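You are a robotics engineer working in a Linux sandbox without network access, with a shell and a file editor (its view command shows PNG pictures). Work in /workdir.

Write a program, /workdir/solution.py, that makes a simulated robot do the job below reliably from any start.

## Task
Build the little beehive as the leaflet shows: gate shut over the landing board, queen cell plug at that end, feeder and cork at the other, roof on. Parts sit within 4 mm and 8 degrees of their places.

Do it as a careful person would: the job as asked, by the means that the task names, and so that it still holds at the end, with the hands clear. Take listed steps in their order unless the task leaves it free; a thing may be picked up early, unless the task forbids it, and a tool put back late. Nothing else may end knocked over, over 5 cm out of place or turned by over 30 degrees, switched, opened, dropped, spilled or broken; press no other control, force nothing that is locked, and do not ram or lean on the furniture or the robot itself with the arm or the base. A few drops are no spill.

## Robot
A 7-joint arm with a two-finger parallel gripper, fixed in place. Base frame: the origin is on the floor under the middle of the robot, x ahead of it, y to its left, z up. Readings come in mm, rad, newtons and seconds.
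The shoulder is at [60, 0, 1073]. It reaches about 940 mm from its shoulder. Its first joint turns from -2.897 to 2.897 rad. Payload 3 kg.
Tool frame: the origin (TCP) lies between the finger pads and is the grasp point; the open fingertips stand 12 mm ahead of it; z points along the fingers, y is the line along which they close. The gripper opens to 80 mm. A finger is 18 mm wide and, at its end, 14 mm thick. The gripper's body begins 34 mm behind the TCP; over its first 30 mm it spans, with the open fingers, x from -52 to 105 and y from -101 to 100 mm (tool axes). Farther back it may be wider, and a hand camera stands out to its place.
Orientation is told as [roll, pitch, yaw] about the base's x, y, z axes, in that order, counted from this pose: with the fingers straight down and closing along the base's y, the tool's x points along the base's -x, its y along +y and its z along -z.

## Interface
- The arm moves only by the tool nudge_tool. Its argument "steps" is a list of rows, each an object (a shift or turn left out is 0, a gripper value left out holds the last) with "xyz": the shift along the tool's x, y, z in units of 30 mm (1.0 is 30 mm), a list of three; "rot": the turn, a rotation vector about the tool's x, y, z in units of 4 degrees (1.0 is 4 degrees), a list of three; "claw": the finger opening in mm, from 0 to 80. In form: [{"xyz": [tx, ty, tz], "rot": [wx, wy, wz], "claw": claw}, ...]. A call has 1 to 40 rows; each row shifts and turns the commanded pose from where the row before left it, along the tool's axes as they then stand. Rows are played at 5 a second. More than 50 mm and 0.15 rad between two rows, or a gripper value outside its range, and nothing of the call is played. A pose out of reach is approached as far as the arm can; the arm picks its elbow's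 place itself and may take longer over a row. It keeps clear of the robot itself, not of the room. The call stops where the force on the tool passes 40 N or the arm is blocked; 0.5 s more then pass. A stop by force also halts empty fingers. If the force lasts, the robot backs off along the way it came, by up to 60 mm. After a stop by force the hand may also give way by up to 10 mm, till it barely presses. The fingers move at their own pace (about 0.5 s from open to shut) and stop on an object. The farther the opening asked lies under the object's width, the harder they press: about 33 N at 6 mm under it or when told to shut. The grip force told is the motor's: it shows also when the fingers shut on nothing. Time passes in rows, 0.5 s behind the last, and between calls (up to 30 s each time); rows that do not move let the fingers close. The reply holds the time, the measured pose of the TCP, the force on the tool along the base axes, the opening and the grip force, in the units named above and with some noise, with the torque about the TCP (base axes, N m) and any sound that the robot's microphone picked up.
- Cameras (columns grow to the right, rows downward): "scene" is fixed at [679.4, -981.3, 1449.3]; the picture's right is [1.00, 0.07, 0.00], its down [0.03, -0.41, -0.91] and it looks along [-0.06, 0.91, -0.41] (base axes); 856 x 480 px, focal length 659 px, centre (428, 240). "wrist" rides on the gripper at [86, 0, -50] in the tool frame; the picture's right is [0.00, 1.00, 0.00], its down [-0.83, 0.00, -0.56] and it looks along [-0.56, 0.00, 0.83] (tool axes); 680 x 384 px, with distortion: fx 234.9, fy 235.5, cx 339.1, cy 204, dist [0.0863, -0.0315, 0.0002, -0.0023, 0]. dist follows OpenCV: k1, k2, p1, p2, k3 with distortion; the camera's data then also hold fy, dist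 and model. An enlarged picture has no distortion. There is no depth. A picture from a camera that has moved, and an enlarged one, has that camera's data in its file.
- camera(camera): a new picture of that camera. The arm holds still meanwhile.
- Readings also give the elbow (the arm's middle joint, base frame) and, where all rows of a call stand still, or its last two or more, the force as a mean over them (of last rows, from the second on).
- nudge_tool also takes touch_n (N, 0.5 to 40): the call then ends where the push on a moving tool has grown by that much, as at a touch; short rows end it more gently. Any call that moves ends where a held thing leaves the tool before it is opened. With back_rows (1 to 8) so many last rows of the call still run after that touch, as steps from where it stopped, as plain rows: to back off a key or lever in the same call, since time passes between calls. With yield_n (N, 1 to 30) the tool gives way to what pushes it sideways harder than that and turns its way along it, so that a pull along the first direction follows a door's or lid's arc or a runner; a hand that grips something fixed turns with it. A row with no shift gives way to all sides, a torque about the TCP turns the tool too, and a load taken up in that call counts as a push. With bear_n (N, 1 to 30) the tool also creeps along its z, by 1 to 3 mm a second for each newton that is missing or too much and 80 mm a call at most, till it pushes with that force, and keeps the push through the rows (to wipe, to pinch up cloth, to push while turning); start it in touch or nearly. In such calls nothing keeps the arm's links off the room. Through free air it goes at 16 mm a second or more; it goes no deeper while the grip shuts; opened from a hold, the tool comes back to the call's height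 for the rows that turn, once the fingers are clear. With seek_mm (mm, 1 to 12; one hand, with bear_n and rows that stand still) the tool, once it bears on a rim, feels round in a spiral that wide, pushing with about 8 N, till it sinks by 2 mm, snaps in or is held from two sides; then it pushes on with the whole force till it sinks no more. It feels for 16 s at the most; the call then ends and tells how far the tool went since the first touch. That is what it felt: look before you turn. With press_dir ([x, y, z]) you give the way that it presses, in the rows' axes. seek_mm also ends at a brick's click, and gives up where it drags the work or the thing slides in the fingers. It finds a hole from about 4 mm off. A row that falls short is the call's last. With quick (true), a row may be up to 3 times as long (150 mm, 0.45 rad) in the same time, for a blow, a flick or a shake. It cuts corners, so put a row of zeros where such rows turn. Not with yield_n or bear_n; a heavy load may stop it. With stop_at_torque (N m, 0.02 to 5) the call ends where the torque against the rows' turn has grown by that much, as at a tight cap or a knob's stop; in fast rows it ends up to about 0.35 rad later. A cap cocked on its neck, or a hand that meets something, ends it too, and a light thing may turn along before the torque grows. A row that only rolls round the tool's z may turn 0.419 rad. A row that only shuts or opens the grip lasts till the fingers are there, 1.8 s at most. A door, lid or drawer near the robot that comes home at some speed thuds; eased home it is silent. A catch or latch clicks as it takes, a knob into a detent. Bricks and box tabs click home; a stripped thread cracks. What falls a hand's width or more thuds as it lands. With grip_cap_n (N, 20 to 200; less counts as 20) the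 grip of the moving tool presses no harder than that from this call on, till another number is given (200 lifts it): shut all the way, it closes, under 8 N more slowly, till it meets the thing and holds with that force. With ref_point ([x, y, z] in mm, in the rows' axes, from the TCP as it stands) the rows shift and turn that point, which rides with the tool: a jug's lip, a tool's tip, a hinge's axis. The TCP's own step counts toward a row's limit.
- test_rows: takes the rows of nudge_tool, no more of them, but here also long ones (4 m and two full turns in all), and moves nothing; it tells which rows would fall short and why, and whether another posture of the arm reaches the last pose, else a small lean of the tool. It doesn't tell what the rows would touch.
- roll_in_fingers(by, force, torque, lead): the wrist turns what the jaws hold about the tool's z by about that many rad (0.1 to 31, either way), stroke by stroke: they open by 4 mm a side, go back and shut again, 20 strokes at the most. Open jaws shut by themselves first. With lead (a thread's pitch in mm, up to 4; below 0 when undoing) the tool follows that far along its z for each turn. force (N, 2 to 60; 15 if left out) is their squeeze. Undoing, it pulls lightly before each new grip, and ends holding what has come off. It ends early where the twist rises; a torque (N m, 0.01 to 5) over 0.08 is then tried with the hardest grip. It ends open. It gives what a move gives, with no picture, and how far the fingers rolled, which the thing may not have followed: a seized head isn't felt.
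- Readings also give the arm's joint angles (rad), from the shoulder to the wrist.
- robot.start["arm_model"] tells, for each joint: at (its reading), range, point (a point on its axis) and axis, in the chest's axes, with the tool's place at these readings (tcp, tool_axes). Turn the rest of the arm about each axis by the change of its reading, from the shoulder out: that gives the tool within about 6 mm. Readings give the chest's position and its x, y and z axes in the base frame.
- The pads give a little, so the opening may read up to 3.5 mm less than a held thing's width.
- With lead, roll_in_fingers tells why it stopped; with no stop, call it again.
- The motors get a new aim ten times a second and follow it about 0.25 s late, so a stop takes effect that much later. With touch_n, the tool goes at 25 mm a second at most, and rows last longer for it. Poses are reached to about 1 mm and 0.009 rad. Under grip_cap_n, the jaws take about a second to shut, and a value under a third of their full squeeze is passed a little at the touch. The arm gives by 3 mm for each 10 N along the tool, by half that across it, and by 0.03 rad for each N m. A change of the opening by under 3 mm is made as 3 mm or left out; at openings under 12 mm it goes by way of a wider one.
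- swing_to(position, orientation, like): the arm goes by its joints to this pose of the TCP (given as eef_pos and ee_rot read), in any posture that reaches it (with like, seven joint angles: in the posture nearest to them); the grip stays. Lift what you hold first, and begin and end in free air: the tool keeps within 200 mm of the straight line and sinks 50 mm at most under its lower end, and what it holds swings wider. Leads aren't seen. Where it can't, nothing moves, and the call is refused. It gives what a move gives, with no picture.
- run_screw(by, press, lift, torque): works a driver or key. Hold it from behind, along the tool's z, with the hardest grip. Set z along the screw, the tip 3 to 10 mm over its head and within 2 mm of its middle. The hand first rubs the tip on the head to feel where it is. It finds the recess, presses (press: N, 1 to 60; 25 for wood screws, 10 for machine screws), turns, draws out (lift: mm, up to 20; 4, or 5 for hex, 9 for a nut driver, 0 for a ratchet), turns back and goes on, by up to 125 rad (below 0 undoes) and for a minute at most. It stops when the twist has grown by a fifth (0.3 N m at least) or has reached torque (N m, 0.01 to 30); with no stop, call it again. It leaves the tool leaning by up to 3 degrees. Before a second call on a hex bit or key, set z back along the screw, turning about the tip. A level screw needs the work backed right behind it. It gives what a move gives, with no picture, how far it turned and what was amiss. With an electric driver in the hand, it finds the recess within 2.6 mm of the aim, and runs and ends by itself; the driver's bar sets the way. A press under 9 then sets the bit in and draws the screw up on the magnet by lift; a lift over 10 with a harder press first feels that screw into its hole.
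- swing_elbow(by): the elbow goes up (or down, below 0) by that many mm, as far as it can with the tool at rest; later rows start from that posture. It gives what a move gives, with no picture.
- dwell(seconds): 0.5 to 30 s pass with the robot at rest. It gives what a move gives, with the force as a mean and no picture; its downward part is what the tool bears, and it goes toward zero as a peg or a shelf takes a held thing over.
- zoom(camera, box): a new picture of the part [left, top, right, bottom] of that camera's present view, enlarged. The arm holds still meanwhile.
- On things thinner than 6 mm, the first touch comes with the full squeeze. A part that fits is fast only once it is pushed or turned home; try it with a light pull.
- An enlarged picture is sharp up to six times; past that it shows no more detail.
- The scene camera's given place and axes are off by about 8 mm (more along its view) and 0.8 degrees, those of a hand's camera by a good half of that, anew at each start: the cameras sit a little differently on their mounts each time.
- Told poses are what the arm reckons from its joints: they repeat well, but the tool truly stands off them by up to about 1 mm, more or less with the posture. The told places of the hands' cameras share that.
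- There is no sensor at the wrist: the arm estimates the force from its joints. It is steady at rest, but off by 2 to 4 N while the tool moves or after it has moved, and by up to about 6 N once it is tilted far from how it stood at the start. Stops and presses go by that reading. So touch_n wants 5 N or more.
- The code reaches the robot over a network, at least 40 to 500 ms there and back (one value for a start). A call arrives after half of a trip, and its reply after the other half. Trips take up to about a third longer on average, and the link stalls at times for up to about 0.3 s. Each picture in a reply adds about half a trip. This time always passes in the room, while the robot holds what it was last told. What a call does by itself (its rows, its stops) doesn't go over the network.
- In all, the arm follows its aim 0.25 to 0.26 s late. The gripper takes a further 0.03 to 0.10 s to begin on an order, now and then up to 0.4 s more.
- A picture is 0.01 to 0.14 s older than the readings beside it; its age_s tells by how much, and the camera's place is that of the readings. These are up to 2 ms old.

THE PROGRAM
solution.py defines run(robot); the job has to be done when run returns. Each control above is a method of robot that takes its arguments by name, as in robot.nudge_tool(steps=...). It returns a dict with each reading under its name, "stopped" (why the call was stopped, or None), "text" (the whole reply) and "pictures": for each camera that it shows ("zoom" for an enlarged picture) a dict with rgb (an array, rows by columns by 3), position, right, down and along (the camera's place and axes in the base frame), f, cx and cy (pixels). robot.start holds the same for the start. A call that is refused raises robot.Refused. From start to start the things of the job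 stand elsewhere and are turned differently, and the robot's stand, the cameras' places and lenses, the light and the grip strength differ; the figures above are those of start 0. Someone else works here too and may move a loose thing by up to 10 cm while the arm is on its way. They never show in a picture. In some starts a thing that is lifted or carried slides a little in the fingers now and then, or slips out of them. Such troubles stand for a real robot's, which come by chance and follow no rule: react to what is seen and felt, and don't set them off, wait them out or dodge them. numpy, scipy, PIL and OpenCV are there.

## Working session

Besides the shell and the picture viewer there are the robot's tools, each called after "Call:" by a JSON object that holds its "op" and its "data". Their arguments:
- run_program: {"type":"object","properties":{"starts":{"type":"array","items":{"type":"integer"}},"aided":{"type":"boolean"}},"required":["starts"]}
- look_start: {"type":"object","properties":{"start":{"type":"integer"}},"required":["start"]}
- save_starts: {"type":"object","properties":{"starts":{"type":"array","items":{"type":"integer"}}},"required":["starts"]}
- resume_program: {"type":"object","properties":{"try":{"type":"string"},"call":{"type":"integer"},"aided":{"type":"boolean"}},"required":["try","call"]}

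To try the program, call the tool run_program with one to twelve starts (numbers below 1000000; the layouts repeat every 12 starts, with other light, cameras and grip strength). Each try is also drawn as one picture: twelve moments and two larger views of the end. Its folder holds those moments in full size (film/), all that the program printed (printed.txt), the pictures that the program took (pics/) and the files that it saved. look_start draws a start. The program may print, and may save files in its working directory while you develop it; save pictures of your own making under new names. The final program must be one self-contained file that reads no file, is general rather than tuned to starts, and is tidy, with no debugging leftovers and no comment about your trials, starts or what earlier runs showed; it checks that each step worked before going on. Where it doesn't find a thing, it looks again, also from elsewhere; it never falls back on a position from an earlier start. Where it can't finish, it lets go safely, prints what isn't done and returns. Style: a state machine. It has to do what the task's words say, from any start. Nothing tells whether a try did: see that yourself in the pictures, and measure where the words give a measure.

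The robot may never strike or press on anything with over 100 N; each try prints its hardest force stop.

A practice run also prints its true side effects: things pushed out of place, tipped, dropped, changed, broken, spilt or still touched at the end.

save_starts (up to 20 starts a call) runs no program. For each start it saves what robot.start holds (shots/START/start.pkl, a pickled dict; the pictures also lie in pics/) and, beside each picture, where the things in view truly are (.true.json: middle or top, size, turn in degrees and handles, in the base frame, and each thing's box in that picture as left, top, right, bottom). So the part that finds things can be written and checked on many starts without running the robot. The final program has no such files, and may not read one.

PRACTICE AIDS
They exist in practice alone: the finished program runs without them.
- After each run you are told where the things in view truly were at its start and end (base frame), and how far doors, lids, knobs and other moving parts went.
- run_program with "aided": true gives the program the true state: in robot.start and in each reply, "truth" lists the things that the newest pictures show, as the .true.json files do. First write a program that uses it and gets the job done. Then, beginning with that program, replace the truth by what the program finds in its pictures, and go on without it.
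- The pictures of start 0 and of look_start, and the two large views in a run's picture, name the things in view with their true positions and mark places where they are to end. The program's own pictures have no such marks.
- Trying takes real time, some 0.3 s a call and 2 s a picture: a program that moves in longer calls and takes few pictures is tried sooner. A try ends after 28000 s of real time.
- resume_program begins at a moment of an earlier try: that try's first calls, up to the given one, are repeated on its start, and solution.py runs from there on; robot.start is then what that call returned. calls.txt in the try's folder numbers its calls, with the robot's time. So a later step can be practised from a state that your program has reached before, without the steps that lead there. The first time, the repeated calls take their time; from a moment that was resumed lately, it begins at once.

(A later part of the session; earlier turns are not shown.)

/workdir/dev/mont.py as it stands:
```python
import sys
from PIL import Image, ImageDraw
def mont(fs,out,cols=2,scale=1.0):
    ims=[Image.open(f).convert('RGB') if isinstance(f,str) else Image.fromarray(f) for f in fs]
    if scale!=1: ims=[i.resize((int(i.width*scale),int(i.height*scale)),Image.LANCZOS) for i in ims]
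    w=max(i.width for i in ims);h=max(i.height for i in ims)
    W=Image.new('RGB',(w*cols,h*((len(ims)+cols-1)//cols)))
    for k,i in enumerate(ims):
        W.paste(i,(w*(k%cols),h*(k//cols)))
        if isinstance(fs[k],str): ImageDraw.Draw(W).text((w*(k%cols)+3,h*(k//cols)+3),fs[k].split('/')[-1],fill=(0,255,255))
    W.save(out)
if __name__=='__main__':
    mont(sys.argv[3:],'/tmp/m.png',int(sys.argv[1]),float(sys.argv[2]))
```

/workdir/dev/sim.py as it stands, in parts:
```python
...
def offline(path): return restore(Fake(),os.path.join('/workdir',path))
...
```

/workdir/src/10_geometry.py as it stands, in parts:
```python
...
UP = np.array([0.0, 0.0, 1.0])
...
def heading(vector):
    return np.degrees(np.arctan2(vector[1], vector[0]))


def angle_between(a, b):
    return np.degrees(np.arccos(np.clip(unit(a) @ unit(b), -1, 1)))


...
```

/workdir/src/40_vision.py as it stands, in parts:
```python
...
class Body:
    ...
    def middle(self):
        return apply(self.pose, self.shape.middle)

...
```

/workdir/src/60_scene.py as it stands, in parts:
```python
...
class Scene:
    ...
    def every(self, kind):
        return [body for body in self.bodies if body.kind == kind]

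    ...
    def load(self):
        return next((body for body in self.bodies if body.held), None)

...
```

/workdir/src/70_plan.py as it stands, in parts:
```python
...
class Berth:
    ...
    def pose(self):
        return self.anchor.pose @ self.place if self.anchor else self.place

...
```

Call:
{"op": "run_program", "data": {"starts": [36,37,38,39,40,41,42,43,44,45,46,47]}}

```text
start 36: the program ran to its end; ended at 258 s after 129 calls; force stops 0; side effects: none; picture: runs/019_start36/film.png
truly, at the start (base frame, mm): hive floor middle [561.0, 330.0, 816.0], turned 138.0 degrees; notched side wall middle [385.0, 442.0, 790.0], turned -45.0 degrees; notched side wall middle [435.0, 491.0, 790.0], turned -45.0 degrees; blue end wall middle [484.0, 541.0, 804.0], turned -45.0 degrees; entrance wall middle [322.0, 378.0, 804.0], turned -45.0 degrees; wax frame middle [212.0, 516.0, 782.0], turned -45.0 degrees; wax frame middle [258.0, 562.0, 782.0], turned -45.0 degrees; wax frame middle [304.0, 608.0, 782.0], turned -45.0 degrees; red feeder middle [578.0, 576.0, 782.0], turned 152.0 degrees; entrance gate middle [546.0, 170.0, 758.0], turned 125.0 degrees; cover board middle [752.0, 325.0, 748.0], turned 49.0 degrees; cover board middle [733.0, 103.0, 748.0], turned -43.0 degrees; queen cell plug middle [624.0, 75.0, 750.0], turned 152.0 degrees; cork stopper middle [697.0, 4.0, 773.0], turned -45.0 degrees; hive roof middle [891.0, 187.0, 766.0], turned -114.0 degrees
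truly, at the end (base frame, mm): hive floor middle [563.0, 330.0, 816.0], turned 139.0 degrees; notched side wall middle [504.0, 362.0, 814.0], turned -131.0 degrees; notched side wall middle [603.0, 275.0, 814.0], turned -131.0 degrees; blue end wall middle [505.0, 263.0, 828.0], turned -41.0 degrees; entrance wall middle [605.0, 378.0, 828.0], turned 139.0 degrees; wax frame middle [212.0, 516.0, 782.0], turned -45.0 degrees; wax frame middle [258.0, 562.0, 782.0], turned -45.0 degrees; wax frame middle [304.0, 608.0, 782.0], turned -45.0 degrees; entrance gate middle [546.0, 170.0, 758.0], turned 124.0 degrees; cover board middle [752.0, 325.0, 748.0], turned 49.0 degrees; cover board middle [733.0, 103.0, 748.0], turned -43.0 degrees; queen cell plug middle [624.0, 75.0, 750.0], turned 152.0 degrees; cork stopper middle [697.0, 4.0, 773.0], turned -45.0 degrees; hive roof middle [891.0, 187.0, 766.0], turned -114.0 degrees
Not done: gate, first frame, second frame, third frame, feeder, first cover, second cover, queen cell plug, cork, roof - there is no grip on the gate

start 37: the program ran to its end; ended at 86 s after 32 calls; force stops 0; side effects: none; picture: runs/019_start37/film.png
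truly, at the start (base frame, mm): hive floor middle [546.0, 502.0, 816.0], turned 133.0 degrees; notched side wall middle [315.0, 513.0, 790.0], turned -45.0 degrees; notched side wall middle [364.0, 562.0, 790.0], turned -45.0 degrees; blue end wall middle [414.0, 612.0, 804.0], turned -45.0 degrees; entrance wall middle [251.0, 449.0, 804.0], turned -45.0 degrees; wax frame middle [141.0, 587.0, 782.0], turned -45.0 degrees; wax frame middle [187.0, 633.0, 782.0], turned -45.0 degrees; wax frame middle [233.0, 679.0, 782.0], turned -45.0 degrees; red feeder middle [361.0, 796.0, 782.0], turned 46.0 degrees; entrance gate middle [422.0, 303.0, 745.0], turned 102.0 degrees; cover board middle [604.0, 321.0, 748.0], turned 12.0 degrees; cover board middle [713.0, 121.0, 748.0], turned -25.0 degrees; queen cell plug middle [504.0, 255.0, 750.0], turned -117.0 degrees; cork stopper middle [626.0, 74.0, 773.0], turned -45.0 degrees; hive roof middle [890.0, 319.0, 766.0], turned -120.0 degrees
truly, at the end (base frame, mm): hive floor middle [546.0, 502.0, 816.0], turned 133.0 degrees; notched side wall middle [315.0, 513.0, 790.0], turned -45.0 degrees; notched side wall middle [364.0, 562.0, 790.0], turned -45.0 degrees; blue end wall middle [414.0, 612.0, 804.0], turned -45.0 degrees; entrance wall middle [251.0, 449.0, 804.0], turned -45.0 degrees; wax frame middle [141.0, 587.0, 782.0], turned -45.0 degrees; wax frame middle [187.0, 633.0, 782.0], turned -45.0 degrees; wax frame middle [233.0, 679.0, 782.0], turned -45.0 degrees; red feeder middle [361.0, 796.0, 782.0], turned 46.0 degrees; entrance gate middle [422.0, 303.0, 745.0], turned 102.0 degrees; cover board middle [604.0, 321.0, 748.0], turned 12.0 degrees; cover board middle [713.0, 121.0, 748.0], turned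 -25.0 degrees; queen cell plug middle [504.0, 255.0, 750.0], turned -117.0 degrees; cork stopper middle [626.0, 74.0, 773.0], turned -45.0 degrees; hive roof middle [890.0, 319.0, 766.0], turned -120.0 degrees; leaflet middle [716.0, 677.0, 873.0], turned -41.0 degrees
Not done: first side wall, second side wall, entrance wall, blue wall, gate, first frame, second frame, third frame, feeder, first cover, second cover, queen cell plug, cork, roof - there is no grip on the first side wall

start 38: the program ran to its end; ended at 292 s after 165 calls; force stops 0; side effects: none; picture: runs/019_start38/film.png
truly, at the start (base frame, mm): hive floor middle [491.0, 392.0, 816.0], turned 125.0 degrees; notched side wall middle [315.0, 513.0, 790.0], turned -45.0 degrees; notched side wall middle [364.0, 562.0, 790.0], turned -45.0 degrees; blue end wall middle [414.0, 612.0, 804.0], turned -45.0 degrees; entrance wall middle [251.0, 449.0, 804.0], turned -45.0 degrees; wax frame middle [141.0, 587.0, 782.0], turned -45.0 degrees; wax frame middle [187.0, 633.0, 782.0], turned -45.0 degrees; wax frame middle [233.0, 679.0, 782.0], turned -45.0 degrees; red feeder middle [367.0, 839.0, 782.0], turned 175.0 degrees; entrance gate middle [410.0, 208.0, 745.0], turned -123.0 degrees; cover board middle [629.0, 274.0, 748.0], turned -144.0 degrees; cover board middle [680.0, 106.0, 748.0], turned 138.0 degrees; queen cell plug middle [497.0, 175.0, 750.0], turned 105.0 degrees; cork stopper middle [626.0, 74.0, 773.0], turned -45.0 degrees; hive roof middle [836.0, 241.0, 766.0], turned 42.0 degrees
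truly, at the end (base frame, mm): hive floor middle [488.0, 390.0, 816.0], turned 125.0 degrees; notched side wall middle [438.0, 436.0, 814.0], turned -145.0 degrees; notched side wall middle [513.0, 328.0, 814.0], turned -145.0 degrees; blue end wall middle [416.0, 339.0, 828.0], turned -55.0 degrees; entrance wall middle [540.0, 427.0, 828.0], turned 125.0 degrees; wax frame middle [187.0, 633.0, 782.0], turned -45.0 degrees; wax frame middle [233.0, 679.0, 782.0], turned -45.0 degrees; red feeder middle [367.0, 839.0, 782.0], turned 175.0 degrees; entrance gate middle [317.0, 312.0, 745.0], turned -124.0 degrees; cover board middle [629.0, 274.0, 748.0], turned -144.0 degrees; cover board middle [680.0, 106.0, 748.0], turned 138.0 degrees; queen cell plug middle [497.0, 175.0, 750.0], turned 105.0 degrees; cork stopper middle [626.0, 74.0, 773.0], turned -45.0 degrees; hive roof middle [836.0, 241.0, 766.0], turned 42.0 degrees
Not done: gate, first frame, second frame, third frame, feeder, first cover, second cover, queen cell plug, cork, roof - there is no grip on the gate

start 39: the program ran to its end; ended at 621 s after 406 calls; force stops 0; side effects: none; picture: runs/019_start39/film.png
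truly, at the start (base frame, mm): hive floor middle [593.0, 309.0, 816.0], turned -43.0 degrees; notched side wall middle [421.0, 407.0, 790.0], turned -45.0 degrees; notched side wall middle [470.0, 456.0, 790.0], turned -45.0 degrees; blue end wall middle [520.0, 506.0, 804.0], turned -45.0 degrees; entrance wall middle [357.0, 343.0, 804.0], turned -45.0 degrees; wax frame middle [247.0, 481.0, 782.0], turned -45.0 degrees; wax frame middle [293.0, 527.0, 782.0], turned -45.0 degrees; wax frame middle [339.0, 573.0, 782.0], turned -45.0 degrees; red feeder middle [521.0, 683.0, 782.0], turned -63.0 degrees; entrance gate middle [676.0, 123.0, 745.0], turned 54.0 degrees; cover board middle [780.0, 259.0, 748.0], turned 47.0 degrees; cover board middle [817.0, 43.0, 748.0], turned -52.0 degrees; queen cell plug middle [534.0, 156.0, 750.0], turned 77.0 degrees; cork stopper middle [732.0, -32.0, 773.0], turned -45.0 degrees; hive roof middle [917.0, 177.0, 766.0], turned -54.0 degrees
truly, at the end (base frame, mm): hive floor middle [593.0, 307.0, 816.0], turned -43.0 degrees; notched side wall middle [651.0, 272.0, 814.0], turned -133.0 degrees; notched side wall middle [555.0, 362.0, 814.0], turned -133.0 degrees; entrance wall middle [550.0, 260.0, 828.0], turned -43.0 degrees; wax frame middle [613.0, 328.0, 820.0], turned -43.0 degrees; entrance gate middle [541.0, 252.0, 809.0], turned -43.0 degrees; cover board middle [744.0, 186.0, 748.0], turned 47.0 degrees; cover board middle [583.0, 295.0, 864.0], turned -43.0 degrees; queen cell plug middle [534.0, 156.0, 750.0], turned 77.0 degrees; cork stopper middle [732.0, -32.0, 773.0], turned -45.0 degrees; hive roof middle [918.0, 175.0, 766.0], turned -53.0 degrees; leaflet middle [817.0, 549.0, 873.0], turned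 -43.0 degrees
Not done: second cover, queen cell plug, cork, roof - the arm did not arrive (out of reach)

start 40: the program ran to its end; ended at 339 s after 208 calls; force stops 0; side effects: none; picture: runs/019_start40/film.png
truly, at the start (base frame, mm): hive floor middle [522.0, 311.0, 816.0], turned -43.0 degrees; notched side wall middle [385.0, 442.0, 790.0], turned -45.0 degrees; notched side wall middle [435.0, 491.0, 790.0], turned -45.0 degrees; blue end wall middle [484.0, 541.0, 804.0], turned -45.0 degrees; entrance wall middle [322.0, 378.0, 804.0], turned -45.0 degrees; wax frame middle [212.0, 516.0, 782.0], turned -45.0 degrees; wax frame middle [258.0, 562.0, 782.0], turned -45.0 degrees; wax frame middle [304.0, 608.0, 782.0], turned -45.0 degrees; red feeder middle [389.0, 726.0, 782.0], turned 120.0 degrees; entrance gate middle [552.0, 142.0, 785.0], turned -45.0 degrees; cover board middle [693.0, 244.0, 748.0], turned 40.0 degrees; cover board middle [758.0, 42.0, 748.0], turned -37.0 degrees; queen cell plug middle [578.0, 189.0, 750.0], turned -175.0 degrees; cork stopper middle [697.0, 4.0, 773.0], turned -45.0 degrees; hive roof middle [924.0, 161.0, 766.0], turned -60.0 degrees
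truly, at the end (base frame, mm): hive floor middle [521.0, 311.0, 816.0], turned -42.0 degrees; notched side wall middle [580.0, 278.0, 814.0], turned -132.0 degrees; notched side wall middle [482.0, 367.0, 814.0], turned 48.0 degrees; blue end wall middle [581.0, 377.0, 828.0], turned -42.0 degrees; entrance wall middle [479.0, 264.0, 828.0], turned -42.0 degrees; wax frame middle [502.0, 287.0, 820.0], turned -42.0 degrees; wax frame middle [258.0, 562.0, 782.0], turned -45.0 degrees; wax frame middle [304.0, 608.0, 782.0], turned -45.0 degrees; red feeder middle [389.0, 726.0, 782.0], turned 120.0 degrees; entrance gate middle [470.0, 255.0, 809.0], turned -42.0 degrees; cover board middle [693.0, 244.0, 748.0], turned 40.0 degrees; cover board middle [758.0, 42.0, 748.0], turned -37.0 degrees; queen cell plug middle [578.0, 189.0, 750.0], turned -175.0 degrees; cork stopper middle [697.0, 4.0, 773.0], turned -45.0 degrees; hive roof middle [924.0, 161.0, 766.0], turned -60.0 degrees; leaflet middle [766.0, 556.0, 873.0], turned -55.0 degrees
Not done: first frame, second frame, third frame, feeder, first cover, second cover, queen cell plug, cork, roof - there is no grip on the first frame

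start 41: the program ran to its end; ended at 136 s after 64 calls; force stops 0; side effects: none; picture: runs/019_start41/film.png
truly, at the start (base frame, mm): hive floor middle [471.0, 363.0, 816.0], turned -46.0 degrees; notched side wall middle [350.0, 477.0, 790.0], turned -45.0 degrees; notched side wall middle [400.0, 527.0, 790.0], turned -45.0 degrees; blue end wall middle [449.0, 576.0, 804.0], turned -45.0 degrees; entrance wall middle [286.0, 414.0, 804.0], turned -45.0 degrees; wax frame middle [177.0, 552.0, 782.0], turned -45.0 degrees; wax frame middle [223.0, 598.0, 782.0], turned -45.0 degrees; wax frame middle [269.0, 643.0, 782.0], turned -45.0 degrees; red feeder middle [381.0, 735.0, 782.0], turned -171.0 degrees; entrance gate middle [589.0, 206.0, 745.0], turned 115.0 degrees; cover board middle [630.0, 315.0, 748.0], turned 58.0 degrees; cover board middle [688.0, 156.0, 748.0], turned -45.0 degrees; queen cell plug middle [575.0, 85.0, 750.0], turned -136.0 degrees; cork stopper middle [661.0, 39.0, 773.0], turned -45.0 degrees; hive roof middle [905.0, 221.0, 766.0], turned 21.0 degrees
truly, at the end (base frame, mm): hive floor middle [471.0, 363.0, 816.0], turned -46.0 degrees; notched side wall middle [528.0, 326.0, 814.0], turned -136.0 degrees; notched side wall middle [405.0, 529.0, 790.0], turned -45.0 degrees; blue end wall middle [449.0, 576.0, 804.0], turned -45.0 degrees; entrance wall middle [286.0, 414.0, 804.0], turned -45.0 degrees; wax frame middle [177.0, 552.0, 782.0], turned -45.0 degrees; wax frame middle [223.0, 598.0, 782.0], turned -45.0 degrees; wax frame middle [269.0, 643.0, 782.0], turned -45.0 degrees; red feeder middle [381.0, 735.0, 782.0], turned -171.0 degrees; entrance gate middle [589.0, 206.0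, 745.0], turned 115.0 degrees; cover board middle [630.0, 315.0, 748.0], turned 58.0 degrees; cover board middle [688.0, 156.0, 748.0], turned -45.0 degrees; queen cell plug middle [575.0, 85.0, 750.0], turned -136.0 degrees; cork stopper middle [661.0, 39.0, 773.0], turned -45.0 degrees; hive roof middle [905.0, 221.0, 766.0], turned 21.0 degrees; leaflet middle [678.0, 597.0, 873.0], turned -43.0 degrees
Not done: second side wall, entrance wall, blue wall, gate, first frame, second frame, third frame, feeder, first cover, second cover, queen cell plug, cork, roof - the arm did not arrive (stopped in row 3: the held thing left the tool; the commanded pose is now the measured one)

start 42: the program ran to its end; ended at 212 s after 129 calls; force stops 1, the hardest at 40 N; side effects: none; picture: runs/019_start42/film.png
truly, at the start (base frame, mm): hive floor middle [538.0, 376.0, 816.0], turned -39.0 degrees; notched side wall middle [385.0, 513.0, 790.0], turned -45.0 degrees; notched side wall middle [435.0, 562.0, 790.0], turned -45.0 degrees; blue end wall middle [484.0, 612.0, 804.0], turned -45.0 degrees; entrance wall middle [322.0, 449.0, 804.0], turned -45.0 degrees; wax frame middle [212.0, 587.0, 782.0], turned -45.0 degrees; wax frame middle [258.0, 633.0, 782.0], turned -45.0 degrees; wax frame middle [304.0, 679.0, 782.0], turned -45.0 degrees; red feeder middle [400.0, 771.0, 782.0], turned -179.0 degrees; entrance gate middle [449.0, 237.0, 745.0], turned 88.0 degrees; cover board middle [674.0, 297.0, 748.0], turned 48.0 degrees; cover board middle [762.0, 104.0, 748.0], turned -45.0 degrees; queen cell plug middle [609.0, 148.0, 750.0], turned -95.0 degrees; cork stopper middle [697.0, 74.0, 773.0], turned -45.0 degrees;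 hive roof middle [851.0, 246.0, 766.0], turned 45.0 degrees
truly, at the end (base frame, mm): hive floor middle [538.0, 376.0, 816.0], turned -39.0 degrees; notched side wall middle [599.0, 346.0, 814.0], turned -129.0 degrees; notched side wall middle [497.0, 429.0, 814.0], turned -129.0 degrees; blue end wall middle [594.0, 445.0, 828.0], turned -39.0 degrees; entrance wall middle [498.0, 326.0, 828.0], turned -39.0 degrees; red feeder middle [400.0, 771.0, 782.0], turned -179.0 degrees; entrance gate middle [449.0, 237.0, 745.0], turned 88.0 degrees; cover board middle [674.0, 297.0, 748.0], turned 48.0 degrees; cover board middle [762.0, 104.0, 748.0], turned -45.0 degrees; queen cell plug middle [609.0, 148.0, 750.0], turned -95.0 degrees; cork stopper middle [697.0, 74.0, 773.0], turned -45.0 degrees; hive roof middle [851.0, 246.0, 766.0], turned 45.0 degrees
Not done: gate, first frame, second frame, third frame, feeder, first cover, second cover, queen cell plug, cork, roof - there is no grip on the gate

start 43: the program ran to its end; ended at 244 s after 159 calls; force stops 0; side effects: none; picture: runs/019_start43/film.png
truly, at the start (base frame, mm): hive floor middle [576.0, 298.0, 816.0], turned -61.0 degrees; notched side wall middle [421.0, 407.0, 790.0], turned -45.0 degrees; notched side wall middle [470.0, 456.0, 790.0], turned -45.0 degrees; blue end wall middle [520.0, 506.0, 804.0], turned -45.0 degrees; entrance wall middle [357.0, 343.0, 804.0], turned -45.0 degrees; wax frame middle [247.0, 481.0, 782.0], turned -45.0 degrees; wax frame middle [293.0, 527.0, 782.0], turned -45.0 degrees; wax frame middle [339.0, 573.0, 782.0], turned -45.0 degrees; red feeder middle [420.0, 707.0, 782.0], turned -109.0 degrees; entrance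 gate middle [433.0, 188.0, 745.0], turned -115.0 degrees; cover board middle [708.0, 199.0, 748.0], turned 47.0 degrees; cover board middle [754.0, 49.0, 748.0], turned -58.0 degrees; queen cell plug middle [560.0, 97.0, 750.0], turned -119.0 degrees; cork stopper middle [732.0, -32.0, 773.0], turned -45.0 degrees; hive roof middle [907.0, 164.0, 766.0], turned 156.0 degrees
truly, at the end (base frame, mm): hive floor middle [577.0, 297.0, 816.0], turned -60.0 degrees; notched side wall middle [623.0, 247.0, 814.0], turned 30.0 degrees; notched side wall middle [557.0, 361.0, 814.0], turned -150.0 degrees; blue end wall middle [654.0, 341.0, 828.0], turned -60.0 degrees; entrance wall middle [522.0, 264.0, 828.0], turned -60.0 degrees; wax frame middle [247.0, 481.0, 782.0], turned -45.0 degrees; wax frame middle [293.0, 527.0, 782.0], turned -45.0 degrees; wax frame middle [339.0, 573.0, 782.0], turned -45.0 degrees; red feeder middle [420.0, 707.0, 782.0], turned -109.0 degrees; entrance gate middle [433.0, 188.0, 745.0], turned -115.0 degrees; cover board middle [708.0, 199.0, 748.0], turned 47.0 degrees; cover board middle [754.0, 49.0, 748.0], turned -58.0 degrees; queen cell plug middle [560.0, 97.0, 750.0], turned -119.0 degrees; cork stopper middle [732.0, -32.0, 773.0], turned -45.0 degrees; hive roof middle [907.0, 164.0, 766.0], turned 156.0 degrees
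Not done: gate, first frame, second frame, third frame, feeder, first cover, second cover, queen cell plug, cork, roof - the gate's stand is not in sight

start 44: the program ran to its end; ended at 75 s after 28 calls; force stops 0; side effects: none; picture: runs/019_start44/film.png
truly, at the start (base frame, mm): hive floor middle [663.0, 384.0, 816.0], turned -134.0 degrees; notched side wall middle [421.0, 407.0, 790.0], turned -45.0 degrees; notched side wall middle [470.0, 456.0, 790.0], turned -45.0 degrees; blue end wall middle [520.0, 506.0, 804.0], turned -45.0 degrees; entrance wall middle [357.0, 343.0, 804.0], turned -45.0 degrees; wax frame middle [247.0, 481.0, 782.0], turned -45.0 degrees; wax frame middle [293.0, 527.0, 782.0], turned -45.0 degrees; wax frame middle [339.0, 573.0, 782.0], turned -45.0 degrees; red feeder middle [419.0, 663.0, 782.0], turned 125.0 degrees; entrance gate middle [513.0, 227.0, 745.0], turned -40.0 degrees; cover board middle [706.0, 157.0, 748.0], turned 47.0 degrees; cover board middle [774.0, 11.0, 748.0], turned -49.0 degrees; queen cell plug middle [591.0, 157.0, 750.0], turned -166.0 degrees; cork stopper middle [732.0, -32.0, 773.0], turned -45.0 degrees; hive roof middle [928.0, 114.0, 766.0], turned -55.0 degrees
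truly, at the end (base frame, mm): hive floor middle [663.0, 384.0, 816.0], turned -134.0 degrees; notched side wall middle [421.0, 407.0, 790.0], turned -45.0 degrees; notched side wall middle [470.0, 456.0, 790.0], turned -45.0 degrees; blue end wall middle [520.0, 506.0, 804.0], turned -45.0 degrees; entrance wall middle [357.0, 343.0, 804.0], turned -45.0 degrees; wax frame middle [247.0, 481.0, 782.0], turned -45.0 degrees; wax frame middle [293.0, 527.0, 782.0], turned -45.0 degrees; wax frame middle [339.0, 573.0, 782.0], turned -45.0 degrees; red feeder middle [419.0, 663.0, 782.0], turned 125.0 degrees; entrance gate middle [513.0, 227.0, 745.0], turned -40.0 degrees; cover board middle [706.0, 157.0, 748.0], turned 47.0 degrees; cover board middle [774.0, 11.0, 748.0], turned -49.0 degrees; queen cell plug middle [591.0, 157.0, 750.0], turned -166.0 degrees; cork stopper middle [732.0, -32.0, 773.0], turned -45.0 degrees; hive roof middle [928.0, 114.0, 766.0], turned -55.0 degrees; leaflet middle [856.0, 538.0, 873.0], turned -45.0 degrees
Not done: first side wall, second side wall, entrance wall, blue wall, gate, first frame, second frame, third frame, feeder, first cover, second cover, queen cell plug, cork, roof - there is no grip on the first side wall

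start 45: the program did not end by itself; ended at 41 s after 27 calls; force stops 0; side effects: none; picture: runs/019_start45/film.png
truly, at the start (base frame, mm): hive floor middle [586.0, -35.0, 816.0], turned -89.0 degrees; notched side wall middle [585.0, 140.0, 790.0], turned -90.0 degrees; notched side wall middle [655.0, 140.0, 790.0], turned -90.0 degrees; blue end wall middle [725.0, 140.0, 804.0], turned -90.0 degrees; entrance wall middle [495.0, 140.0, 804.0], turned -90.0 degrees; wax frame middle [515.0, 315.0, 782.0], turned -90.0 degrees; wax frame middle [580.0, 315.0, 782.0], turned -90.0 degrees; wax frame middle [645.0, 315.0, 782.0], turned -90.0 degrees; red feeder middle [878.0, 373.0, 782.0], turned -34.0 degrees; entrance gate middle [561.0, -196.0, 745.0], turned 130.0 degrees; cover board middle [665.0, -212.0, 748.0], turned 24.0 degrees; cover board middle [575.0, -397.0, 748.0], turned -95.0 degrees; queen cell plug middle [523.0, -280.0, 750.0], turned 121.0 degrees; cork stopper middle [495.0, -390.0, 773.0], turned -90.0 degrees; hive roof middle [759.0, -495.0, 766.0], turned 45.0 degrees
truly, at the end (base frame, mm): hive floor middle [586.0, -35.0, 816.0], turned -89.0 degrees; notched side wall middle [585.0, 140.0, 790.0], turned -90.0 degrees; notched side wall middle [655.0, 140.0, 790.0], turned -90.0 degrees; blue end wall middle [725.0, 140.0, 804.0], turned -90.0 degrees; entrance wall middle [495.0, 140.0, 804.0], turned -90.0 degrees; wax frame middle [515.0, 315.0, 782.0], turned -90.0 degrees; wax frame middle [580.0, 315.0, 782.0], turned -90.0 degrees; wax frame middle [645.0, 315.0, 782.0], turned -90.0 degrees; red feeder middle [878.0, 373.0, 782.0], turned -34.0 degrees; entrance gate middle [561.0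, -196.0, 745.0], turned 130.0 degrees; cover board middle [665.0, -212.0, 748.0], turned 24.0 degrees; cover board middle [575.0, -397.0, 748.0], turned -95.0 degrees; queen cell plug middle [523.0, -280.0, 750.0], turned 121.0 degrees; cork stopper middle [495.0, -390.0, 773.0], turned -90.0 degrees; hive roof middle [759.0, -495.0, 766.0], turned 45.0 degrees; leaflet middle [952.0, 63.0, 873.0], turned -80.0 degrees

start 46: the program ran to its end; ended at 278 s after 165 calls; force stops 0; side effects: none; picture: runs/019_start46/film.png
truly, at the start (base frame, mm): hive floor middle [618.0, 310.0, 816.0], turned -44.0 degrees; notched side wall middle [456.0, 442.0, 790.0], turned -45.0 degrees; notched side wall middle [506.0, 491.0, 790.0], turned -45.0 degrees; blue end wall middle [555.0, 541.0, 804.0], turned -45.0 degrees; entrance wall middle [392.0, 378.0, 804.0], turned -45.0 degrees; wax frame middle [283.0, 516.0, 782.0], turned -45.0 degrees; wax frame middle [329.0, 562.0, 782.0], turned -45.0 degrees; wax frame middle [375.0, 608.0, 782.0], turned -45.0 degrees; red feeder middle [543.0, 712.0, 782.0], turned -143.0 degrees; entrance gate middle [511.0, 184.0, 745.0], turned -64.0 degrees; cover board middle [765.0, 247.0, 748.0], turned 48.0 degrees; cover board middle [799.0, 79.0, 748.0], turned -45.0 degrees; queen cell plug middle [645.0, 98.0, 750.0], turned 123.0 degrees; cork stopper middle [767.0, 4.0, 773.0], turned -45.0 degrees; hive roof middle [922.0, 180.0, 766.0], turned 47.0 degrees
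truly, at the end (base frame, mm): hive floor middle [618.0, 310.0, 816.0], turned -44.0 degrees; notched side wall middle [676.0, 274.0, 814.0], turned -134.0 degrees; notched side wall middle [582.0, 366.0, 814.0], turned -134.0 degrees; blue end wall middle [681.0, 373.0, 828.0], turned -44.0 degrees; entrance wall middle [574.0, 264.0, 828.0], turned -44.0 degrees; wax frame middle [283.0, 516.0, 782.0], turned -45.0 degrees; wax frame middle [329.0, 562.0, 782.0], turned -45.0 degrees; wax frame middle [375.0, 608.0, 782.0], turned -45.0 degrees; red feeder middle [543.0, 712.0, 782.0], turned -143.0 degrees; entrance gate middle [660.0, 128.0, 758.0], turned 44.0 degrees; cover board middle [765.0, 247.0, 748.0], turned 48.0 degrees; cover board middle [799.0, 79.0, 748.0], turned -45.0 degrees; queen cell plug middle [645.0, 96.0, 750.0], turned 128.0 degrees; cork stopper middle [767.0, 4.0, 773.0], turned -45.0 degrees; hive roof middle [922.0, 180.0, 766.0], turned 47.0 degrees
Not done: gate, first frame, second frame, third frame, feeder, first cover, second cover, queen cell plug, cork, roof - the gate is not where it was

start 47: the program ran to its end; ended at 266 s after 138 calls; force stops 0; side effects: none; picture: runs/019_start47/film.png
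truly, at the start (base frame, mm): hive floor middle [491.0, 423.0, 816.0], turned 128.0 degrees; notched side wall middle [350.0, 548.0, 790.0], turned -45.0 degrees; notched side wall middle [400.0, 598.0, 790.0], turned -45.0 degrees; blue end wall middle [449.0, 647.0, 804.0], turned -45.0 degrees; entrance wall middle [286.0, 484.0, 804.0], turned -45.0 degrees; wax frame middle [177.0, 622.0, 782.0], turned -45.0 degrees; wax frame middle [223.0, 668.0, 782.0], turned -45.0 degrees; wax frame middle [269.0, 714.0, 782.0], turned -45.0 degrees; red feeder middle [398.0, 769.0, 782.0], turned 137.0 degrees; entrance gate middle [576.0, 292.0, 745.0], turned 117.0 degrees; cover board middle [696.0, 382.0, 748.0], turned 48.0 degrees; cover board middle [723.0, 175.0, 748.0], turned -45.0 degrees; queen cell plug middle [578.0, 191.0, 750.0], turned -31.0 degrees; cork stopper middle [661.0, 110.0, 773.0], turned -45.0 degrees; hive roof middle [913.0, 274.0, 766.0], turned 87.0 degrees
truly, at the end (base frame, mm): hive floor middle [492.0, 422.0, 816.0], turned 128.0 degrees; notched side wall middle [439.0, 465.0, 814.0], turned -142.0 degrees; notched side wall middle [522.0, 361.0, 814.0], turned -142.0 degrees; blue end wall middle [422.0, 368.0, 828.0], turned -52.0 degrees; wax frame middle [177.0, 622.0, 782.0], turned -45.0 degrees; wax frame middle [223.0, 668.0, 782.0], turned -45.0 degrees; wax frame middle [269.0, 714.0, 782.0], turned -45.0 degrees; red feeder middle [398.0, 769.0, 782.0], turned 137.0 degrees; entrance gate middle [576.0, 292.0, 745.0], turned 117.0 degrees; cover board middle [696.0, 382.0, 748.0], turned 48.0 degrees; cover board middle [723.0, 175.0, 748.0], turned -45.0 degrees; queen cell plug middle [578.0, 191.0, 750.0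], turned -31.0 degrees; cork stopper middle [661.0, 110.0, 773.0], turned -45.0 degrees; hive roof middle [913.0, 274.0, 766.0], turned 87.0 degrees; leaflet middle [714.0, 706.0, 873.0], turned -49.0 degrees
Not done: gate, first frame, second frame, third frame, feeder, first cover, second cover, queen cell plug, cork, roof - the gate is not where it was
```

```bash
cd /workdir; for d in runs/019*; do echo $d $(grep -c CHECKPOINT $d/log.txt) $(grep SETBACK $d/log.txt | cut -c1-150); done
```

```text
runs/019_start36 5 [129 395s] SETBACK there is no grip on the gate
runs/019_start37 1 [32 246s] SETBACK there is no grip on the first side wall
runs/019_start38 5 [165 433s] SETBACK there is no grip on the gate
runs/019_start39 11 [406 694s] SETBACK the arm did not arrive (out of reach)
runs/019_start40 6 [208 475s] SETBACK there is no grip on the first frame
runs/019_start41 2 [64 294s] SETBACK the arm did not arrive (stopped in row 3: the held thing left the tool; the commanded pose is now the measured one)
runs/019_start42 5 [129 373s] SETBACK there is no grip on the gate
runs/019_start43 5 [159 413s] SETBACK the gate's stand is not in sight
runs/019_start44 1 [28 242s] SETBACK there is no grip on the first side wall
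runs/019_start45 0
runs/019_start46 5 [165 423s] SETBACK the gate is not where it was
runs/019_start47 5 [138 403s] SETBACK the gate is not where it was
```

```bash
cd /workdir; free -m; cat runs/019_start45/printed.txt | tail -5; cat runs/019_start45/log.txt; tail -2 runs/019_start45/calls.txt; for s in 36 37 38 39 40 41 42 43 44 46 47; do grep -h "  table" runs/019_start$s/log.txt | python3 -c "
import sys,re,collections
l=sys.stdin.read();k=collections.Counter(re.findall(r\"\('(\w+)'\",l));want=dict(hive=1,leaflet=1,roof=1,side=2,blue=1,entrance=1,frame=3,feeder=1,cover=2,block=1,gate=1,stand=1,cork=1,plug=1)
print($s,l[:60].split('[(')[0],{a:k[a] for a in want if k[a]!=want[a]})"; done; W=260 ./lg 019_start44; grep -h "off\|text" runs/019_start44/log.txt runs/019_start39/log.txt | tail -3 | cut -c1-400
```

```text
               total        used        free      shared  buff/cache   available
Mem:            3984         361        3467          13         377        3623
Swap:              0           0           0
[0 0s] STATE survey None
26 40.7 s nudge_tool
27 40.8 s zoom
36 [32 242s]   table 738.5466770574309 741.6  {'stand': 0}
37 [32 243s]   table 738.9814347627122 740.5  {}
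38 [32 242s]   table 737.052099212462 739.5  {'cork': 0}
39 [32 244s]   table 737.5322638812995 740.6  {}
40 [32 250s]   table 737.2644624124348 740.3  {'stand': 0}
41 [32 252s]   table 737.037610726714 739.8  {'cork': 0, 'plug': 0}
42 [28 237s]   table 738.4362856348713 738.4362856348713  {}
43 [32 248s]   table 738.134779624844 741.0  {'stand': 0}
44 [28 229s]   table 739.6164785121697 739.6164785121697  {}
46 [28 233s]   table 736.3056258500923 736.3056258500923  {}
47 [32 242s]   table 739.0278292832902 740.5  {}
[0 0s] STATE survey None
[28 229s]   table 739.6164785121697 739.6164785121697 [('hive', array([663., 383., 823.])), ('leaflet', array([736., 411., 879.])), ('roof', array([929., 112., 767.])), ('side', array([471., 455., 790.])), ('side', array([421., 406., 790.])), ('blue', array([5
[28 239s] CHECKPOINT 28 0 table 739.6
[28 242s] SETBACK there is no grip on the first side wall
[28 242s] STATE give_up first side wall
[313 584s]   off [ 30.56 643.61 858.42  -0.01  -0.03 106.12] [-0.12 -1.15 -4.15  0.04 -0.18 -0.04] (np.float64(169.95903715272664), np.float64(102.88113533815806))
[404 689s]   off [ 19.7  765.22 762.43  -0.    -0.   -15.  ] [-0.59  0.43 -6.07 -0.4  -0.11  0.11] (np.float64(34.305268023471854), np.float64(103.99997620995212))
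[406 694s]   off [ 15.1  708.64 838.5    0.    -0.01 -10.52] [ 2.61 -1.04  7.58  0.11  0.23  0.  ] (np.float64(99.73086716922921), np.float64(108.48444585216684))
```

```bash
cd /workdir; cat > dev/cmp.py <<'E'
# compare a checkpoint with the layout's truth
exec(open('/workdir/dev/sim.py').read())
import json
KIND={'hive floor':'hive','notched side wall':'side','blue end wall':'blue','entrance wall':'entrance','wax frame':'frame','red feeder':'feeder','entrance gate':'gate','cover board':'cover','queen cell plug':'plug','cork stopper':'cork','hive roof':'roof'}
for d in sys.argv[1:]:
    d=os.path.join('/workdir',d);cks=sorted(glob.glob(d+'/ck*.pkl'),key=lambda f:int(f.split('ck')[-1][:-4]))
    if not cks: continue
    b=offline(cks[0]);k=int(d.split('start')[1])%12
    T=json.load(open(glob.glob(f'/workdir/shots/{k}/pics/*scene.true.json')[0]))['things'];bad=[]
    for t in T:
        if t['name'] not in KIND: continue
        c=[x for x in b.scene.every(KIND[t['name']])]
        if not c: bad.append((t['name'],'missing'));continue
        x=min(c,key=lambda x:np.linalg.norm(x.middle-t['centre']));e=x.middle-t['centre']
        if x.kind=='hive': e[2]-=5
        tilt=angle_between(x.pose[:3,2],UP);yaw=(heading(x.pose[:3,0])-t['yaw']+90)%180-90
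        if x.kind in('gate','entrance','hive','plug'): yaw=(heading(x.pose[:3,0])-t['yaw']+180)%360-180
        if np.linalg.norm(e)>4.5 or abs(tilt-t['tilt'])>4 or (abs(yaw)>4 and x.kind!='cork'): bad.append((x.kind,e.round(),round(tilt),t['tilt'],round(yaw)))
    print(d[-11:],'table %.1f'%b.scene.table,'stand',[x.middle.round() for x in b.scene.every('stand')],'leaf',len(b.scene.every('leaflet')),bad)
E
python3 dev/cmp.py runs/019*
```

```text
019_start36 table 741.6 stand [] leaf 1 []
019_start37 table 740.5 stand [array([488., 218., 753.])] leaf 1 []
019_start38 table 739.5 stand [array([486., 219., 753.])] leaf 1 [('cork stopper', 'missing')]
019_start39 table 740.6 stand [array([594., 112., 752.])] leaf 1 [('plug', array([ 1., -1.,  1.]), 95, 90, -1)]
019_start40 table 740.3 stand [] leaf 1 [('plug', array([-1.,  1.,  2.]), 94, 90, 1)]
019_start41 table 739.8 stand [array([523., 183., 751.])] leaf 1 [('queen cell plug', 'missing'), ('cork stopper', 'missing')]
019_start42 table 738.4 stand [array([558., 219., 749.])] leaf 1 []
019_start43 table 741.0 stand [] leaf 1 []
019_start44 table 739.6 stand [array([594., 112., 752.])] leaf 1 [('plug', array([-1.,  1.,  0.]), 94, 90, -1)]
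019_start46 table 736.3 stand [array([629., 148., 748.])] leaf 1 [('feeder', array([-1.,  1., -4.]), 0, 0, 1), ('gate', array([-1., -1., -5.]), 77, 77, 0)]
019_start47 table 740.5 stand [array([524., 254., 752.])] leaf 1 []
```

```bash
cd /workdir; ls; wc -l src/*.py dev/*.py; cat mk lg
```

```text
__pycache__
dev
lg
mk
pics
runs
shots
solution.py
src
start0
   218 src/10_geometry.py
   122 src/20_parts.py
   140 src/30_arm.py
   274 src/40_vision.py
   184 src/50_search.py
   280 src/60_scene.py
   253 src/70_plan.py
   418 src/80_build.py
    40 dev/ba.py
    55 dev/base0.py
    19 dev/cmp.py
    49 dev/devtail.py
    19 dev/dry.py
    96 dev/meas.py
    31 dev/meas2.py
    13 dev/mont.py
    28 dev/off.py
    23 dev/rect.py
    28 dev/sim.py
  2290 total
#!/bin/sh
# ./mk "dict(steps=4,setbacks=1,ck='/workdir/runs/x/ck33.pkl')"
cd /workdir; (cat src/*.py dev/devtail.py; echo "DEV=${1:-dict()}") > solution.py; python3 -m py_compile solution.py && wc -l solution.py
#!/bin/sh
# ./lg RUNDIR [from-line]  : short view of a log
grep -v -e "  stop: stopped in row .*as was asked" -e "  off \[" -e "STATE \(locate\|plan\|carry\|release\|choose\|insert\)" runs/$1*/log.txt | cut -c1-${W:-190} | tail -n +${2:-1}
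```

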